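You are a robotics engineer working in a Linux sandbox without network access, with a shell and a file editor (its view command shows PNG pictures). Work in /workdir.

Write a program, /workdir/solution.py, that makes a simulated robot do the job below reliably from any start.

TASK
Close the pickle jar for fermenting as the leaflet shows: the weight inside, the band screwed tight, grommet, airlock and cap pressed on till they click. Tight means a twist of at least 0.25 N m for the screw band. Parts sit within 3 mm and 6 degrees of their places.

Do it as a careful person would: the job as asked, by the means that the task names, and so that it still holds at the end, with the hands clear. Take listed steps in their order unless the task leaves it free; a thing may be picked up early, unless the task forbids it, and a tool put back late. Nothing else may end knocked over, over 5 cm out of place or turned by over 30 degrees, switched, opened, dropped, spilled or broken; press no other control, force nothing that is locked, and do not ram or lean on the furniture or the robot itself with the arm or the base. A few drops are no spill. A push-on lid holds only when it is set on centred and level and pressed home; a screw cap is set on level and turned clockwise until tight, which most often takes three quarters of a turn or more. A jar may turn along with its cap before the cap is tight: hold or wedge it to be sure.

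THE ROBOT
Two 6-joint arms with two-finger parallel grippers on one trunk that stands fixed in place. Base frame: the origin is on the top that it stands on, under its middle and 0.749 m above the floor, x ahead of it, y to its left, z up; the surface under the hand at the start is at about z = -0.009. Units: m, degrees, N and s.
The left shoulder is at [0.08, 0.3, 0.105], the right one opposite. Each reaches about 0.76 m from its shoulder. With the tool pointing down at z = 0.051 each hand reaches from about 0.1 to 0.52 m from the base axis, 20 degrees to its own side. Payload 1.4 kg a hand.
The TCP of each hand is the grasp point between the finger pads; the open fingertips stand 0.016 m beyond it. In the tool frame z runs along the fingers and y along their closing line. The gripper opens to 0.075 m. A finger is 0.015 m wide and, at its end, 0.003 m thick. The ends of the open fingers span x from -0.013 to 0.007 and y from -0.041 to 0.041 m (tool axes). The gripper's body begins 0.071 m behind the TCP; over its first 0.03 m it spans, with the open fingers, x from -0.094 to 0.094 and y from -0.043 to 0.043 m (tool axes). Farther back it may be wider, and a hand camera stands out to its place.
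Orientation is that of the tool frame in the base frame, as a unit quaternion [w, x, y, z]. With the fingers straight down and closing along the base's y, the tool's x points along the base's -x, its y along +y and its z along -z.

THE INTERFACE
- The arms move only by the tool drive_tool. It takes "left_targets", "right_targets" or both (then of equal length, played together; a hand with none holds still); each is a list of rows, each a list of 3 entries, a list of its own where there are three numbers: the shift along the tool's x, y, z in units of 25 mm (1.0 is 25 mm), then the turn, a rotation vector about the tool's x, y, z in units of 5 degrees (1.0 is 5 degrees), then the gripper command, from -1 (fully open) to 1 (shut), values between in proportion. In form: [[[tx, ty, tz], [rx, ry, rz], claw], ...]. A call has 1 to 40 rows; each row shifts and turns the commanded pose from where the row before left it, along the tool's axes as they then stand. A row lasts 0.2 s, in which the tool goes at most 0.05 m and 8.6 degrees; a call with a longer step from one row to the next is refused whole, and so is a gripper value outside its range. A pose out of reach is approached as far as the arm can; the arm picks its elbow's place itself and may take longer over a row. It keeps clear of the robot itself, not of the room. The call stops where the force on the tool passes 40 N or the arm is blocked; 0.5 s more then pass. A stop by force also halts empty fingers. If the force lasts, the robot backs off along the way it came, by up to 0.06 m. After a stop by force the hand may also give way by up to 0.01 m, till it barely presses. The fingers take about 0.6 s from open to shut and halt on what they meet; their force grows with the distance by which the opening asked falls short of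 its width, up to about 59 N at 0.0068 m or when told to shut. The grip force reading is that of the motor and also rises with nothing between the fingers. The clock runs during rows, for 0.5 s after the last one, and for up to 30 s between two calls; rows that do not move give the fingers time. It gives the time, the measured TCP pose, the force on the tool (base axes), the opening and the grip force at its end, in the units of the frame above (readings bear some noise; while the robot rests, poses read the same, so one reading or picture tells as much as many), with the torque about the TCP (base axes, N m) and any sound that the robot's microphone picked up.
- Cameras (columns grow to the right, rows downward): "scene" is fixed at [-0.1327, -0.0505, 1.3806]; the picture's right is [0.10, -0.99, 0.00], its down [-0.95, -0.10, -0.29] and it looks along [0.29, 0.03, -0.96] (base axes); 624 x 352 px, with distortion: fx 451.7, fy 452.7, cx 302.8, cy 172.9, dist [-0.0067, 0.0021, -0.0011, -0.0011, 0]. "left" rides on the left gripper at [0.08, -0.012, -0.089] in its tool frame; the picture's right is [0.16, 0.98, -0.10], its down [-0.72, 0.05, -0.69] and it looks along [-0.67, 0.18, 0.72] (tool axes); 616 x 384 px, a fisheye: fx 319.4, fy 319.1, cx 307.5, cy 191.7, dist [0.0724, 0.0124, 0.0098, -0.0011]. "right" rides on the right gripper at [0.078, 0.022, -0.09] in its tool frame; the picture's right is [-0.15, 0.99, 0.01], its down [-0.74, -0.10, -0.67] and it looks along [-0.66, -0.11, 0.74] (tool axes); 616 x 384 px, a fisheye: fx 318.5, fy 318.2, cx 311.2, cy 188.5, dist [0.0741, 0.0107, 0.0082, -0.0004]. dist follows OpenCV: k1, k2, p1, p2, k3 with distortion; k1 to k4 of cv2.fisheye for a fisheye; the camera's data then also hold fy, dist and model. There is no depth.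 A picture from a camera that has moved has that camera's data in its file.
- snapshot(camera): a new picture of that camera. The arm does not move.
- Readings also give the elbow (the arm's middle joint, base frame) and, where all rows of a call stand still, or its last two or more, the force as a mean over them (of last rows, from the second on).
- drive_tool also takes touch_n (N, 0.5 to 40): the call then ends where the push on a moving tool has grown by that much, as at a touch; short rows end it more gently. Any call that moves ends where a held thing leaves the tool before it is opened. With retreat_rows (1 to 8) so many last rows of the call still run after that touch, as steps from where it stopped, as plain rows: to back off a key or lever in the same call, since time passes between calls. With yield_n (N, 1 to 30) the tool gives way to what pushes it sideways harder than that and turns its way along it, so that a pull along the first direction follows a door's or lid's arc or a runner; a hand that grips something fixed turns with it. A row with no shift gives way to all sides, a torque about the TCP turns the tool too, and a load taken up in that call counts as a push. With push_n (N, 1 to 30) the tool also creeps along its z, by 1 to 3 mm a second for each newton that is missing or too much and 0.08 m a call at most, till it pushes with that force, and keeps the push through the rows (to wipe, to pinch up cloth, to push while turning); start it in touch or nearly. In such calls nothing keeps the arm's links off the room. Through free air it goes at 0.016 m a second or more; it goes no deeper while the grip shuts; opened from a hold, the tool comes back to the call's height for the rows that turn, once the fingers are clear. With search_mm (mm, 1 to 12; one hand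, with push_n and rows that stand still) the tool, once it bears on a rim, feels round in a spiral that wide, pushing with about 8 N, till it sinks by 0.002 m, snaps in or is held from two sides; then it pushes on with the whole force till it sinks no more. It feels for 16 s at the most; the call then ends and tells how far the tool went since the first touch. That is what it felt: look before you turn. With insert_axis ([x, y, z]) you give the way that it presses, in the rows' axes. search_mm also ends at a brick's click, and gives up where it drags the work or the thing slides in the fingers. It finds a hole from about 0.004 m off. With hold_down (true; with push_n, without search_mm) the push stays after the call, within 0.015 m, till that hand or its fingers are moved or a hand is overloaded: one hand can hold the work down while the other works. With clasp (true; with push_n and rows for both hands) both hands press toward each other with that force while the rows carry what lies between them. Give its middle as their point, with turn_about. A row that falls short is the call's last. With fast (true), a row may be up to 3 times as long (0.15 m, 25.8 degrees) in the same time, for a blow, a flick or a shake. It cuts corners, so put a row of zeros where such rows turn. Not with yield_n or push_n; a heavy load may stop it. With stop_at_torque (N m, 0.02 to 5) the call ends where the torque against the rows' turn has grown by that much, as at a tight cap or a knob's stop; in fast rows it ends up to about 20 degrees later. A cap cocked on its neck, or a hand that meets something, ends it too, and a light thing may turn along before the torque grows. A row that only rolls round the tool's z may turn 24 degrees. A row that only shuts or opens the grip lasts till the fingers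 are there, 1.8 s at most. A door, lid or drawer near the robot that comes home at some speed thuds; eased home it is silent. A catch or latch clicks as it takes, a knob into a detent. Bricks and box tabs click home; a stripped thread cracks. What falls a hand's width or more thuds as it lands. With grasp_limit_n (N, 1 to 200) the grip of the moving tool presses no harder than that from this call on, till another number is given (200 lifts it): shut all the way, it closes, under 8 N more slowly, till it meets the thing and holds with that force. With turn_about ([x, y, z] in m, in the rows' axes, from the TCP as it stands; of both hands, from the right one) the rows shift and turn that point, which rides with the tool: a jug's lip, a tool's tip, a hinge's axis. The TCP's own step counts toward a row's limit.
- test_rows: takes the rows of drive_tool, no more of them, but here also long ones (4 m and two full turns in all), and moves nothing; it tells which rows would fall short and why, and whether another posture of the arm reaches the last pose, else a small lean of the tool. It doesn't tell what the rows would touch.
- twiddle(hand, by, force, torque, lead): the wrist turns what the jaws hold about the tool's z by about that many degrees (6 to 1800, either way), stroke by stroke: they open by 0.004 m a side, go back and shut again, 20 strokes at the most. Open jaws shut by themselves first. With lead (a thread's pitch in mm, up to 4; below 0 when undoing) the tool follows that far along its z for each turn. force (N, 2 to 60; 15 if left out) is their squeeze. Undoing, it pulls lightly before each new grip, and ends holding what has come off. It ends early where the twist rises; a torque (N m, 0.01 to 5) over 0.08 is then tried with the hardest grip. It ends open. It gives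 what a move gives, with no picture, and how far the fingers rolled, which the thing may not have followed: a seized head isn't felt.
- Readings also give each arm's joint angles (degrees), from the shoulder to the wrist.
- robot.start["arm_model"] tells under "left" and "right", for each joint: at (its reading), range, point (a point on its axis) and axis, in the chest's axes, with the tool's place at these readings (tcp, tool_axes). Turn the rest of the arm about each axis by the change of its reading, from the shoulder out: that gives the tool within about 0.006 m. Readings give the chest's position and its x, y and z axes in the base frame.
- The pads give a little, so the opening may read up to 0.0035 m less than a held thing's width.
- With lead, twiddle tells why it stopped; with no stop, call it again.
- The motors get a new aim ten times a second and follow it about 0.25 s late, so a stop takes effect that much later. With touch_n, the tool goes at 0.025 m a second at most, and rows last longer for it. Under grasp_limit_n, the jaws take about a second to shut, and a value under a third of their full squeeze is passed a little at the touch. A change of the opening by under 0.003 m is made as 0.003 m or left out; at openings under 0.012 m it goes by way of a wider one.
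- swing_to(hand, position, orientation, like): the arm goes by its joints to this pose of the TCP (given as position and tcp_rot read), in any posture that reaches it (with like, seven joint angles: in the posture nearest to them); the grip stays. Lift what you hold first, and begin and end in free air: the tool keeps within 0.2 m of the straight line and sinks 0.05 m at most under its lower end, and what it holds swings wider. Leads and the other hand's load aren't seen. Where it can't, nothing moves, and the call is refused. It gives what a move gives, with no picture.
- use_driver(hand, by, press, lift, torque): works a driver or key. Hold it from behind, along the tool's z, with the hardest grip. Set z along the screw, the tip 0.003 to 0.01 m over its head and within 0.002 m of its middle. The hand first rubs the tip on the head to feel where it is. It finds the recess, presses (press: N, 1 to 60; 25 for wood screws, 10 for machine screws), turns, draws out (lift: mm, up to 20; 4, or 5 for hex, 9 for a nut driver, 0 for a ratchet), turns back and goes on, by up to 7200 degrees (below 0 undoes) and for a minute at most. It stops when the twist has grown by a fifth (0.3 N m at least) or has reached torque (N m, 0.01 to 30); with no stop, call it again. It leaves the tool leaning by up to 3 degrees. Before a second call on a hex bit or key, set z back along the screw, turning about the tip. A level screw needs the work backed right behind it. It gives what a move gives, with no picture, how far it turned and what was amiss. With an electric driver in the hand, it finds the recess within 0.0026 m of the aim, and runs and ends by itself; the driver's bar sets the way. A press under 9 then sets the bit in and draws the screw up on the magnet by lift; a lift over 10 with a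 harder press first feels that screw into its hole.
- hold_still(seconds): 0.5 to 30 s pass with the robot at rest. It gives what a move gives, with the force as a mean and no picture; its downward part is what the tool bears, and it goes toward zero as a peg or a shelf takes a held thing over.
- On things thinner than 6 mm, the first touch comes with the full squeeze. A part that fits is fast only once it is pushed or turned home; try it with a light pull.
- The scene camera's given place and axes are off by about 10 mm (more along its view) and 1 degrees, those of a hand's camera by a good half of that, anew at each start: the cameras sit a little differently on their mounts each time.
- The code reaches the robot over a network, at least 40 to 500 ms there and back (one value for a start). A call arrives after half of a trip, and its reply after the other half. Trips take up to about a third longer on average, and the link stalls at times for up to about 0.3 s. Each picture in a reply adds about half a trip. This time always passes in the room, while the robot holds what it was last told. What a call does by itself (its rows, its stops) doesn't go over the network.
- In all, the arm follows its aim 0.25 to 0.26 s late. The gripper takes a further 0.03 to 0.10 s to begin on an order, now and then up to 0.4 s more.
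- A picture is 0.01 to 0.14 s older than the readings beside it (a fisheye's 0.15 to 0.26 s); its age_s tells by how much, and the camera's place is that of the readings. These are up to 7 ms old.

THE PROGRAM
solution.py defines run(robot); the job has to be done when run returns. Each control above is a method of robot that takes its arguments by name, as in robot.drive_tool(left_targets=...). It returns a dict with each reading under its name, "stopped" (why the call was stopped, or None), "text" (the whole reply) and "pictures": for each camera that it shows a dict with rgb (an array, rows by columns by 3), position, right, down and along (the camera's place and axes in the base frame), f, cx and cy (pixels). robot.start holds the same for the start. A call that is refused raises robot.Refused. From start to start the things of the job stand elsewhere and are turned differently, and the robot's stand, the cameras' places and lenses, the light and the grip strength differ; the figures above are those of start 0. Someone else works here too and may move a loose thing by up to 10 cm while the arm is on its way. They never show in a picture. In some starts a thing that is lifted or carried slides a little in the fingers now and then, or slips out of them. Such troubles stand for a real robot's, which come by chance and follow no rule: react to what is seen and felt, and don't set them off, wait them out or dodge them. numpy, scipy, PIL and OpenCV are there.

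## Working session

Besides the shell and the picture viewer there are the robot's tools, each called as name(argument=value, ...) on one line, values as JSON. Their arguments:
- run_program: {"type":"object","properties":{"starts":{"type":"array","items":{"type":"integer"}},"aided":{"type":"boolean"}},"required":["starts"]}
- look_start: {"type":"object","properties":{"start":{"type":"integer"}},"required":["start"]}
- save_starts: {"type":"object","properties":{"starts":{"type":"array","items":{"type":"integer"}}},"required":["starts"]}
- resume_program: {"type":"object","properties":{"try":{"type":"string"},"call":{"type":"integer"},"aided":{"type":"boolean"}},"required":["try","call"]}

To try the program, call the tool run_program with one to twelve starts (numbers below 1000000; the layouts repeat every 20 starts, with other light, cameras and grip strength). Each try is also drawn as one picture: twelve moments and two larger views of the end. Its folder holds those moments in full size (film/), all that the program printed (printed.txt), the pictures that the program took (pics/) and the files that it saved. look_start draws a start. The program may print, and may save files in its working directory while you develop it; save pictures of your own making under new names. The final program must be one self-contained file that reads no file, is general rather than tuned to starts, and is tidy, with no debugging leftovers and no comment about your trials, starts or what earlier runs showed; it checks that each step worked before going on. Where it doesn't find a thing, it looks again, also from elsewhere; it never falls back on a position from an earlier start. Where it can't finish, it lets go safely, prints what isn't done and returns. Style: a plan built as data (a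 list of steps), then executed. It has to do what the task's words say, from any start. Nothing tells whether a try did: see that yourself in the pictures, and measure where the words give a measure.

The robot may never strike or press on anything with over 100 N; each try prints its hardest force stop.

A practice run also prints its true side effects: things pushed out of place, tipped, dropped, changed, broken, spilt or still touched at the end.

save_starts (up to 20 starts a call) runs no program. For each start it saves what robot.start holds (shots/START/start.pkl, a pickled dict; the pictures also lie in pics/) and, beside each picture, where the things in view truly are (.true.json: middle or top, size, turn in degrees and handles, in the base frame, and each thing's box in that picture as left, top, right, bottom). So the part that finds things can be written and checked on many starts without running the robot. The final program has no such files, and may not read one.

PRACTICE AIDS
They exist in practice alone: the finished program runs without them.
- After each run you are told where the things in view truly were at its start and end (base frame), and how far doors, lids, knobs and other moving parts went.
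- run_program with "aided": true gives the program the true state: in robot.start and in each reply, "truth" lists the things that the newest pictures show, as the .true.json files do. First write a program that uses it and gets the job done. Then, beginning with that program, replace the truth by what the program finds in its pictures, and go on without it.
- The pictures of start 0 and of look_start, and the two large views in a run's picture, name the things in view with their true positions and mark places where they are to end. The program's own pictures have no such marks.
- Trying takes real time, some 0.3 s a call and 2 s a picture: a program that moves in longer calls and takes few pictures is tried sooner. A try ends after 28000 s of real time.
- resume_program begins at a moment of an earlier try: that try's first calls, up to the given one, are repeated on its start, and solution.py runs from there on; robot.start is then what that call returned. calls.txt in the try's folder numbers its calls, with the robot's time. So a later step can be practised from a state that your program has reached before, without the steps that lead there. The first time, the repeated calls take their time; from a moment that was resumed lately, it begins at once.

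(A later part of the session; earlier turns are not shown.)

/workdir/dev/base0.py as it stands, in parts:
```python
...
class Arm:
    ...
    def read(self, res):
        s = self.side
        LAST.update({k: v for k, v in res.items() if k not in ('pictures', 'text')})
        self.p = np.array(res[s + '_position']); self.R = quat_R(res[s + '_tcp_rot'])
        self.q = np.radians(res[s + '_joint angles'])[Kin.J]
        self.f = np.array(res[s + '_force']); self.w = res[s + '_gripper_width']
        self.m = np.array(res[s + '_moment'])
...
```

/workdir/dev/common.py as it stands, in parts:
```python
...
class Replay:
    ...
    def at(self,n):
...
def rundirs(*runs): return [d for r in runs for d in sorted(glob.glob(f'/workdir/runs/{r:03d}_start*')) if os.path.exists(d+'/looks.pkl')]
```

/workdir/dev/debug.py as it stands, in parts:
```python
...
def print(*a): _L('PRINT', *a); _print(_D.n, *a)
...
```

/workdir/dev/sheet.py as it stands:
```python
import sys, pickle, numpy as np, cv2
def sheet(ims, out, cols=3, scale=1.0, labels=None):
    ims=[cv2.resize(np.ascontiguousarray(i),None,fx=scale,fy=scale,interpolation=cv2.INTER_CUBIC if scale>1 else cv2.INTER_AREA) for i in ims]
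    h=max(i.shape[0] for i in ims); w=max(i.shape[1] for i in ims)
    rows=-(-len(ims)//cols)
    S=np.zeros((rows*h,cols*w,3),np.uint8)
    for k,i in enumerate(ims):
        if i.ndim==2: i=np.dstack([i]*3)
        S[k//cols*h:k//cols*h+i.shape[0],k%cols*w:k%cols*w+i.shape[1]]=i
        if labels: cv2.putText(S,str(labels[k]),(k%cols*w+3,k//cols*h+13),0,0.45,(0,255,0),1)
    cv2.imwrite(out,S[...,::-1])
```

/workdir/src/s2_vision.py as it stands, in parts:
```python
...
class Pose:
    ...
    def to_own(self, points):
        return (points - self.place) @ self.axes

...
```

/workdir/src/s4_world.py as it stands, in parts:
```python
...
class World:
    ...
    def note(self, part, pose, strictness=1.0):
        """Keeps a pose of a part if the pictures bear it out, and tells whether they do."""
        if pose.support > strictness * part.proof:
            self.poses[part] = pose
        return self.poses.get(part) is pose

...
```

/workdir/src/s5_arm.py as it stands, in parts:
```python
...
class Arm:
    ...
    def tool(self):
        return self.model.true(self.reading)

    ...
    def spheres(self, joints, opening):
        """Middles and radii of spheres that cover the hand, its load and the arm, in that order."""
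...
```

View /workdir/v/a.png

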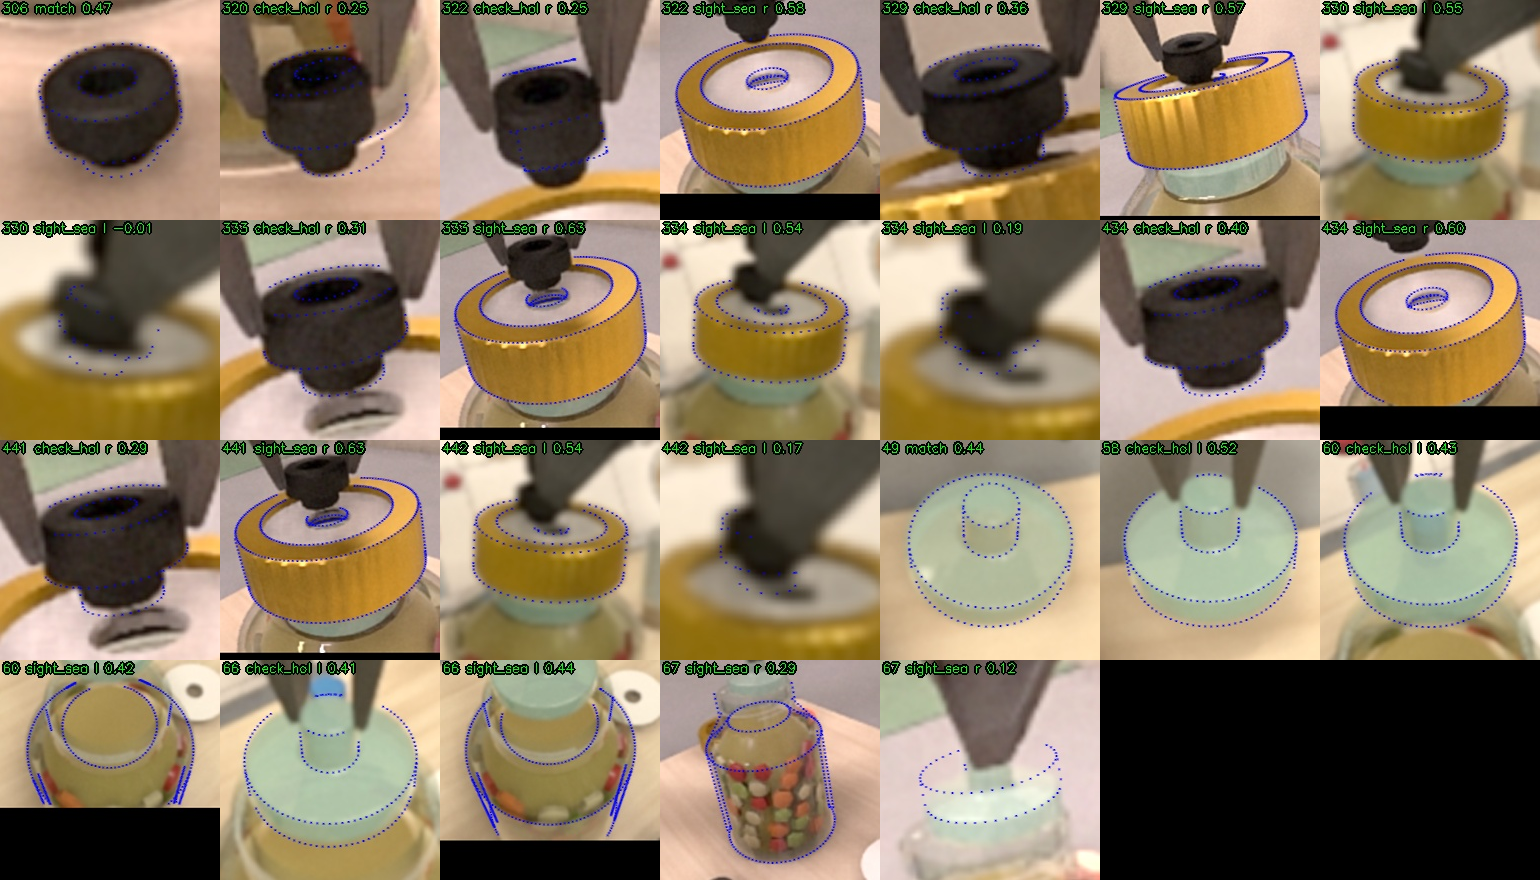

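```bash
cd /workdir/dev && cat common.py; cat t_plan.py; ls
```

```text
import pickle,json,glob,sys,os,time
os.environ['OMP_NUM_THREADS']=os.environ['OPENBLAS_NUM_THREADS']='1'
for _f in sorted(glob.glob('/workdir/src/s[0-9]_*.py')): exec(compile(open(_f).read(),_f,'exec'))
from sheet import sheet
cv2.setNumThreads(1)
np.set_printoptions(linewidth=220,suppress=True,precision=2)
NAMES={'pickle jar':'jar','glass weight':'weight','sealing ring':'ring','vented lid':'lid','airlock float':'float','screw band':'band','grommet':'grommet','airlock':'airlock','airlock cap':'cap','pickling board':'board','pickling leaflet':'leaflet'}
def rd(r,h): return Pose(np.array(r[h+'_position']),Rotation.from_quat(np.roll(r[h+'_tcp_rot'],-1)).as_matrix())
def survey_log(s): return pickle.load(open(glob.glob(f'/workdir/runs/01[01]_start{s}/log.pkl')[0],'rb'))
def crop(view, P, size=310, marks=True, pad=24):
    U = view.project(P); u = (U.max(0) + U.min(0)) / 2; k = size / (np.ptp(U, axis=0).max() + pad)
    M = np.array([[-k, 0, size / 2 + k * u[0]], [0, -k, size / 2 + k * u[1]]])
    im = cv2.warpAffine(view.image, M, (size, size), flags=cv2.INTER_CUBIC)
    im = (255 * (im / max(np.percentile(im, 99.5),1)).clip(0, 1) ** 0.7).astype(np.uint8)
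    if marks:
        for p,c in zip(U @ M[:, :2].T + M[:, 2],sample(view.clear,U)): cv2.circle(im, tuple((p * 16).astype(int)), 8, (0, 0, 255) if c>.5 else (255,0,255), -1, cv2.LINE_AA, 4)
    return im
def overlay(view, P, im=None, col=(0,255,255)):
    im = view.image.clip(0,255).astype(np.uint8) if im is None else im
    for p in view.project(P):
        if abs(p).max()<2000: cv2.circle(im, tuple((p * 16).astype(int)), 10, col, -1, cv2.LINE_AA, 4)
    return im
def pmap(f,xs):
    import multiprocessing as mp
    with mp.get_context('fork').Pool(2) as p: return p.map(f,xs,1)
def load_survey(s):
    L=survey_log(s); st=L[0]; M={}
    for i,h in enumerate(('left','right')):
        K=Linkage(st['arm_model'][h],np.array(st['chest position']))
        M[h]=ArmModel(K,rd(st,h),View(st['pictures'][h]),st[h+'_gripper_width'])
    M['scene']=FixedCamera()
    V=[View(L[3]['pictures']['scene'],M['scene'])]
    for e in L[4:]:
        h=e['cam']; V.append(M[h].view(e['pictures'][h],e['read'][h+'_gripper_width']))
    for e in L[1:3]:
        h=e['cam']; V.append(M[h].view(e['pictures'][h],e['read'][h+'_gripper_width']))
    for v,e in zip(V,L[3:]):
        v.arms=[x for h in('left','right') for x in M[h].bodies(M[h].linkage.joints(rd(e['read'],h).place,rd(e['read'],h).axes),e['read'][h+'_gripper_width'])[:2 if e['cam']==h else None]]
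    T={}
    for e in L: T.update({NAMES[t['name']]:t for t in e['truth'] if t['name'] in NAMES})
    return M,V,T
def foot(t): return np.r_[t['centre'][:2],t['foot_top_z'][0]]
def calibrated(s):
    M,V,T=load_survey(s); E,b=pickle.load(open('/workdir/dev/cal.pkl','rb'))[s]; b=Pose(*b)
    for h in M: M[h].errors=E[h]
    for v in V: v.place()
    tb=T['board']; G=b.carrying(Pose(np.zeros(3),np.eye(3)).seen_from(Pose(foot(tb)+.015*UP,about(UP,tb['yaw']*DEG))))
    return M,V,T,b,G
def run_views(path,s):
    M,V,T,b,G=calibrated(s); out=[]
    for e in pickle.load(open(f'/workdir/runs/{path}_start{s}/log.pkl','rb')):
        T=dict(T); T.update({NAMES[t['name']]:t for t in e.get('truth',[]) if t['name'] in NAMES})
        h=e.get('cam')
        if h in('left','right') and e['read']:
            v=M[h].view(e['pictures'][h],e['read'][h+'_gripper_width']); v.tag=e['tag']; v.T=T; v.side=h; v.w=e['read'][h+'_gripper_width']; out.append(v)
    return M,out,b,G
class Fake:
    class Refused(Exception): pass
BY={p.name:p for p in PARTS}; BY['pickle jar']=JAR
def _p(x): return x and Pose(*x)
def rundir(run,s): return f'/workdir/runs/{run:03d}_start{s}'
class Replay:
    def __init__(self,run,s=None):
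        self.dir=rundir(run,s) if s is not None else run; self.rec=pickle.load(open(self.dir+'/rec.pkl','rb')); self.looks=pickle.load(open(self.dir+'/looks.pkl','rb'))
        self.files=sorted((f for f in glob.glob(self.dir+'/pics/*.png') if not f.split('/')[-1].startswith('000_')),key=lambda f:int(f.split('/')[-1].split('_')[0]))
        r=Fake(); r.start=self.rec[0][2]
        for c,p in r.start['pictures'].items(): p['rgb']=cv2.imread(f'{self.dir}/pics/000_{c}.png')[...,::-1]
        self.job=Job(r); self.name=self.dir.split('/')[-1].replace('_start',':')
    def at(self,n):
        L=n if isinstance(n,dict) else next(l for l in self.looks if l['n']==n); J=self.job
        for a in J.arms:
            d=L['arms'][a.side]; a.reading=_p(d['reading']); a.width=a.opening=d['width']; a.load=BY.get(d['load']); a.hold=_p(d['hold']); a.model.errors=d['errors']; a.model.cast=d['cast']
        J.scene_camera.errors,J.scene_camera.cast=L['scene']
        w=L['world']
        if w:
            W=J.world=World.__new__(World); W.board=_p(w['board']); W.leaflet=_p(w['leaflet']); W.table=W.board.place[2]-BOARD_SIZE[2]; W.poses={BY[k]:_p(v) for k,v in w['poses'].items()}; W.fitted=[BY[k] for k in w['fitted']]
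        pic=dict(self.rec[L['n']][2]['pictures'][L['side']]); f=self.files[L['pic']-1]; assert L['side'] in f; pic['rgb']=cv2.imread(f)[...,::-1]
        arm={a.side:a for a in J.arms}.get(L['side'])
        v=arm.model.view(pic,arm.width) if arm else View(pic,J.scene_camera)
        v.arms=[b for e in J.arms for b in e.model.bodies(e.joints,e.width)[:2 if e is arm else None]]
        v.arm=arm; v.T={NAMES.get(k,k):t for k,t in L['truth'].items()}; v.L=L
        return v
def rundirs(*runs): return [d for r in runs for d in sorted(glob.glob(f'/workdir/runs/{r:03d}_start*')) if os.path.exists(d+'/looks.pkl')]
exec(open('common.py').read())
class Fake:
    class Refused(Exception): pass
def world(s):
    global calibrate,spot_board
    M,V,T,b,G=calibrated(s); calibrate=lambda v,x:b; spot_board=lambda v:0; V=V[:11]
    W=World(V)
    for p in PARTS: W.note(p,W.search(V,p))
    return [(x.place,x.axes) for x in [W.board,W.leaflet]+[W.poses[p] for p in PARTS]]
def job(s):
    r=Fake(); r.start=survey_log(s)[0]; J=Job(r); E=pickle.load(open('cal.pkl','rb'))[s][0]
    for a in J.arms: a.model.errors=E[a.side]; a.reading=Pose(*a.model.linkage.pose(a.posture(PARKED)))
    W=J.world=World.__new__(World); W.board,W.leaflet,*P=[Pose(*x) for x in pickle.load(open('worlds.pkl','rb'))[s]]; W.table=W.board.place[2]-.015; W.poses=dict(zip(PARTS,P)); W.fitted=[]
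    return J
def one(s):
    J=job(s); W=J.world; t0=time.time(); out=[f'{s}']
    def take(p,foot=None):
        c,tool,a=min(((*J.choose_grip(a,p,foot),a) for a in J.arms),key=lambda x:x[0]); nm=p.name.split()[-1][:2]
        if not np.isfinite(c): out.append(nm+':NONE'); return None
        q=a.model.joints(tool); ok=J.route(a,a.model.joints(a.within_reach(tool.shifted(-.045*tool.axis)))) is not None
        h=W.poses.pop(p).seen_from(tool); a.load=p; a.hold=Pose(h.place,frame(h.axis)); a.width=p.grip.width
        out.append(f"{nm}:{a.side[0]}{np.arctan2(-h.axis[0],-h.axis[2])/DEG:.0f}"+(f'/c{c:.0f}' if c>7 else '')+('' if ok else '!ROUTE')); return a
    J.take=take; J.travel=lambda a,g: J.route(a,g) is None and out.append('!ROUTE2')
    for a in J.arms: a.settle=a.lower=lambda *x:0
    def let_go(a,t):
        P=t.carrying(a.hold); out.append(f'->{(P.place[:2]*100).round()}t{angle_between(P.axis,UP)/DEG:.0f}'.replace('.','')); W.poses[a.load]=W.resting(a.load.shape,P.place,UP); a.load=None
    J.let_go=let_go
    try:
        out.append(str((W.poses[JAR].place[:2]*100).round()).replace('.','')); J.station_jar()
        for st in PLAN[2:]:
            a=J.fetch(st.part,W.poses[JAR].at(st.part.seat+st.entry+.006)); a.load=None; W.fitted.append(st.part)
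    except Setback as e: out.append('SETBACK '+str(e))
    print(*out,'%.0fs'%(time.time()-t0),flush=True)
if __name__=='__main__':
    if not os.path.exists('worlds.pkl'): pickle.dump(pmap(world,range(20)),open('worlds.pkl','wb'))
    pmap(one,[int(a) for a in sys.argv[1:]] or range(20))
base0.py
cache
cal.pkl
cal.py
cam.py
col.pkl
common.py
cr.py
debug.py
e1.py
e2.py
e3.py
e4.py
e5.py
e6.py
e7.py
ed.py
fing.pkl
fing2.pkl
fit0.py
fits.pkl
kin.py
lg.py
lg.sh
mkres.py
poses.pkl
sheet.py
shp.py
t_aa.py
t_c2.py
t_cal.py
t_cal2.py
t_cam.py
t_col.py
t_det.py
t_err.py
t_err2.py
t_fing.py
t_fing2.py
t_fing3.py
t_fit.py
t_g.py
t_leaf.py
t_link.py
t_mount.py
t_plan.py
t_pose.py
t_reach.py
t_rz.py
t_s.py
t_shape.py
t_slip.py
t_stiff.py
t_x.py
t_zoom.py
tarm.py
worlds.pkl
```

```bash
cd /workdir/dev && cat > t_aa2.py <<'E'
exec(open('common.py').read())
# all (left,right) readings: modelled gap vs refusal
rows=[]
for d in rundirs(*map(int,sys.argv[1:])):
    R=Replay(d); R.at(R.looks[-1]); J=R.job; last=None
    for i,(n,k,res) in enumerate(R.rec):
        if isinstance(res,str) or 'left_position' not in res: continue
        for a in J.arms: a.note(res); a.load=None
        bad=[v for kk,v in res.items() if 'out of reach' in kk]
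        S=[a.spheres(a.joints,a.width) for a in J.arms]
        D=cdist(S[0][0],S[1][0])-S[0][1][:,None]-S[1][1]; ij=np.unravel_index(D.argmin(),D.shape)
        if bad or (D.min()<.045 and (last is None or abs(last-D.min())>.004)):
            last=D.min()
            print(R.name,i,f'gap {D.min()*1e3:.0f}',[ (a.tool.to_own(S[m][0][ij[m]])*1e3).round() for m,a in enumerate(J.arms)],[S[m][1][ij[m]] for m in (0,1)],bad and bad[0][:70])
E
python t_aa2.py 14 15 16 17
```

```text
014:1 63 gap 38 [array([-72., -72., -90.]), array([-52., -49., -50.])] [np.float64(0.029), np.float64(0.012)] []
014:1 69 gap 33 [array([-72., -72., -90.]), array([-46., -47., -41.])] [np.float64(0.029), np.float64(0.0099625)] []
014:1 134 gap 45 [array([-72., -72., -90.]), array([-72.,   0., -90.])] [np.float64(0.029), np.float64(0.029)] []
014:1 155 gap 37 [array([-72., -72., -90.]), array([-52., -49., -50.])] [np.float64(0.029), np.float64(0.012)] []
014:1 157 gap 41 [array([-72., -72., -90.]), array([-46., -47., -41.])] [np.float64(0.029), np.float64(0.0099625)] []
014:1 175 gap 34 [array([-72., -72., -90.]), array([-72., -36., -90.])] [np.float64(0.029), np.float64(0.029)] []
014:1 191 gap 38 [array([-72., -72., -90.]), array([-46., -47., -41.])] [np.float64(0.029), np.float64(0.0099625)] []
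014:1 286 gap 24 [array([-46., -47., -41.]), array([-72.,  36., -90.])] [np.float64(0.0099625), np.float64(0.029)] row 8 (row 8: the arm would meet the other arm; short by 0.022 m and 0
014:1 288 gap 24 [array([-46., -47., -41.]), array([-72.,  36., -90.])] [np.float64(0.0099625), np.float64(0.029)] row 1 (row 1: the arm would meet the other arm; short by 0.021 m and 0
014:1 290 gap 24 [array([-46., -47., -41.]), array([-72.,  36., -90.])] [np.float64(0.0099625), np.float64(0.029)] row 1 (row 1: the arm would meet the other arm; short by 0.022 m and 0
014:1 291 gap 26 [array([-46., -47., -41.]), array([-72.,  36., -90.])] [np.float64(0.0099625), np.float64(0.029)] row 1 (row 1: the arm would meet the other arm; short by 0.009 m and 2
014:14 67 gap 41 [array([-72.,   0., -90.]), array([-72.,  72., -90.])] [np.float64(0.029), np.float64(0.029)] []
014:14 157 gap 33 [array([-72., -72., -90.]), array([-52., -50., -50.])] [np.float64(0.029), np.float64(0.012)] []
014:14 169 gap 37 [array([-72., -72., -90.]), array([-33., -43., -22.])] [np.float64(0.029), np.float64(0.0058874999999999995)] []
014:14 174 gap 32 [array([-72., -72., -90.]), array([-72., -36., -90.])] [np.float64(0.029), np.float64(0.029)] []
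014:14 175 gap 44 [array([-72., -72., -90.]), array([-72.,  -0., -90.])] [np.float64(0.029), np.float64(0.029)] []
014:14 305 gap 31 [array([-72., -72., -90.]), array([-72.,   0., -90.])] [np.float64(0.029), np.float64(0.029)] []
014:14 307 gap 38 [array([-72., -72., -90.]), array([ -44.,   -0., -203.])] [np.float64(0.029), np.float64(0.045)] []
014:14 312 gap 31 [array([-72., -72., -90.]), array([ -44.,   -1., -240.])] [np.float64(0.029), np.float64(0.045)] []
014:14 319 gap 39 [array([-46.,  48., -41.]), array([-72.,  72., -90.])] [np.float64(0.0099625), np.float64(0.029)] []
014:14 380 gap 34 [array([-72.,  36., -90.]), array([-72.,  72., -90.])] [np.float64(0.029), np.float64(0.029)] []
014:14 400 gap 39 [array([-40.,  46., -31.]), array([-72.,  72., -90.])] [np.float64(0.007925), np.float64(0.029)] []
014:18 130 gap 30 [array([-72., -72., -90.]), array([-72.,  -0., -90.])] [np.float64(0.029), np.float64(0.029)] []
014:18 180 gap 38 [array([-72., -72., -90.]), array([-72.,  36., -90.])] [np.float64(0.029), np.float64(0.029)] []
014:18 232 gap 31 [array([-72.,  -0., -90.]), array([-72.,  72., -90.])] [np.float64(0.029), np.float64(0.029)] []
014:18 233 gap 37 [array([-72.,  -0., -90.]), array([-72.,  72., -90.])] [np.float64(0.029), np.float64(0.029)] []
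014:18 250 gap 41 [array([-72., -72., -90.]), array([-72.,  -0., -90.])] [np.float64(0.029), np.float64(0.029)] []
014:18 385 gap 29 [array([-72., -72., -90.]), array([-72.,  -0., -90.])] [np.float64(0.029), np.float64(0.029)] []
014:18 387 gap 38 [array([-72., -72., -90.]), array([-72.,  -0., -90.])] [np.float64(0.029), np.float64(0.029)] []
014:18 418 gap 27 [array([-72., -72., -90.]), array([-72.,   0., -90.])] [np.float64(0.029), np.float64(0.029)] []
014:18 421 gap 33 [array([-72., -72., -90.]), array([-72.,   0., -90.])] [np.float64(0.029), np.float64(0.029)] []
014:18 423 gap 38 [array([-72., -72., -90.]), array([-72.,  -0., -90.])] [np.float64(0.029), np.float64(0.029)] []
014:18 453 gap 30 [array([-72., -72., -90.]), array([-72.,  -0., -90.])] [np.float64(0.029), np.float64(0.029)] []
014:18 456 gap 36 [array([-72., -72., -90.]), array([-72.,  -0., -90.])] [np.float64(0.029), np.float64(0.029)] []
014:18 482 gap 41 [array([-72., -72., -90.]), array([-40., -45., -31.])] [np.float64(0.029), np.float64(0.007925)] []
014:18 489 gap 31 [array([-72., -72., -90.]), array([-72.,  -0., -90.])] [np.float64(0.029), np.float64(0.029)] []
014:19 56 gap 29 [array([-72., -72., -90.]), array([-72.,  72., -90.])] [np.float64(0.029), np.float64(0.029)] []
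016:1 63 gap 39 [array([-72., -72., -90.]), array([-52., -49., -50.])] [np.float64(0.029), np.float64(0.012)] []
016:1 82 gap 44 [array([-72., -72., -90.]), array([-27., -41., -12.])] [np.float64(0.029), np.float64(0.0038499999999999993)] []
016:14 62 gap 42 [array([-72.,  -0., -90.]), array([-72.,  72., -90.])] [np.float64(0.029), np.float64(0.029)] []
016:14 170 gap 33 [array([-72., -72., -90.]), array([-72.,  -0., -90.])] [np.float64(0.029), np.float64(0.029)] []
016:19 69 gap 40 [array([-72., -72., -90.]), array([-72.,  36., -90.])] [np.float64(0.029), np.float64(0.029)] []
016:3 61 gap 42 [array([-72., -72., -90.]), array([-46., -47., -41.])] [np.float64(0.029), np.float64(0.0099625)] []
016:3 208 gap 36 [array([-72.,  -0., -90.]), array([-72.,  72., -90.])] [np.float64(0.029), np.float64(0.029)] []
016:3 209 gap 42 [array([-72., -36., -90.]), array([-72.,  72., -90.])] [np.float64(0.029), np.float64(0.029)] []
016:3 334 gap 37 [array([-72., -72., -90.]), array([-72.,  -0., -90.])] [np.float64(0.029), np.float64(0.029)] []
017:1 59 gap 37 [array([-72., -72., -90.]), array([-52., -49., -51.])] [np.float64(0.029), np.float64(0.012)] []
017:1 72 gap 41 [array([-72., -72., -90.]), array([-33., -43., -22.])] [np.float64(0.029), np.float64(0.0058874999999999995)] []
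017:1 733 gap 36 [array([-72., -72., -90.]), array([-46., -47., -41.])] [np.float64(0.029), np.float64(0.0099625)] []
017:1 748 gap 40 [array([-72., -72., -90.]), array([-40., -45., -32.])] [np.float64(0.029), np.float64(0.007925)] []
017:1 759 gap 35 [array([-72., -72., -90.]), array([-52., -49., -50.])] [np.float64(0.029), np.float64(0.012)] []
017:1 790 gap 40 [array([-72., -72., -90.]), array([-40., -45., -32.])] [np.float64(0.029), np.float64(0.007925)] []
017:1 950 gap 34 [array([-72., -72., -90.]), array([-46., -47., -41.])] [np.float64(0.029), np.float64(0.0099625)] []
017:1 966 gap 38 [array([-72., -72., -90.]), array([-40., -45., -31.])] [np.float64(0.029), np.float64(0.007925)] []
017:1 976 gap 33 [array([-72., -72., -90.]), array([-52., -49., -51.])] [np.float64(0.029), np.float64(0.012)] []
017:15 90 gap 35 [array([-72., -72., -90.]), array([-72.,   0., -90.])] [np.float64(0.029), np.float64(0.029)] []
017:15 112 gap 42 [array([-46.,  47., -41.]), array([-72.,  72., -90.])] [np.float64(0.0099625), np.float64(0.029)] []
017:15 125 gap 35 [array([-72.,   0., -90.]), array([-72.,  72., -90.])] [np.float64(0.029), np.float64(0.029)] []
017:15 349 gap 39 [array([-46.,  47., -41.]), array([-72.,  72., -90.])] [np.float64(0.0099625), np.float64(0.029)] []
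017:15 361 gap 30 [array([-72.,  36., -90.]), array([-72.,  72., -90.])] [np.float64(0.029), np.float64(0.029)] []
017:15 362 gap 36 [array([-72., -36., -90.]), array([-72.,  72., -90.])] [np.float64(0.029), np.float64(0.029)] []
017:15 429 gap 42 [array([-72., -36., -90.]), array([-72.,  72., -90.])] [np.float64(0.029), np.float64(0.029)] []
017:15 475 gap 35 [array([ 88.,  -4., -93.]), array([-72.,  72., -90.])] [np.float64(0.026), np.float64(0.029)] []
017:3 62 gap 41 [array([-72., -72., -90.]), array([-46., -47., -41.])] [np.float64(0.029), np.float64(0.0099625)] []
017:3 85 gap 37 [array([-72., -72., -90.]), array([-40., -45., -31.])] [np.float64(0.029), np.float64(0.007925)] []
017:3 133 gap 25 [array([-72., -72., -90.]), array([-72.,  -0., -90.])] [np.float64(0.029), np.float64(0.029)] []
017:3 136 gap 36 [array([-72., -72., -90.]), array([-72.,  36., -90.])] [np.float64(0.029), np.float64(0.029)] []
017:3 160 gap 43 [array([-72., -72., -90.]), array([-46., -47., -41.])] [np.float64(0.029), np.float64(0.0099625)] []
017:3 302 gap 38 [array([-72., -72., -90.]), array([-72.,   0., -90.])] [np.float64(0.029), np.float64(0.029)] []
017:3 433 gap 42 [array([-72.,  -0., -90.]), array([-72.,  72., -90.])] [np.float64(0.029), np.float64(0.029)] []
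017:3 511 gap 37 [array([-72., -36., -90.]), array([-72.,  72., -90.])] [np.float64(0.029), np.float64(0.029)] []
017:8 97 gap 40 [array([-72., -72., -90.]), array([-72.,  36., -90.])] [np.float64(0.029), np.float64(0.029)] []
017:8 120 gap 47 [array([ -44.,   -1., -203.]), array([-72.,  72., -90.])] [np.float64(0.045), np.float64(0.029)] row 17 (row 17: the arm would meet the other arm; short by 0.015 m and
017:8 121 gap 46 [array([ -44.,   -1., -203.]), array([-72.,  72., -90.])] [np.float64(0.045), np.float64(0.029)] row 1 (row 1: the arm would meet the other arm; short by 0.011 m and 0
017:8 123 gap 46 [array([ -44.,   -1., -203.]), array([-72.,  72., -90.])] [np.float64(0.045), np.float64(0.029)] row 1 (row 1: the arm would meet the other arm; short by 0.008 m and 0
017:8 125 gap 46 [array([ -44.,   -1., -203.]), array([-72.,  72., -90.])] [np.float64(0.045), np.float64(0.029)] row 1 (row 1: the arm would meet the other arm; short by 0.01 m and 0.
017:8 127 gap 46 [array([ -44.,   -1., -203.]), array([-72.,  72., -90.])] [np.float64(0.045), np.float64(0.029)] row 1 (row 1: the arm would meet the other arm; short by 0.009 m and 1
```

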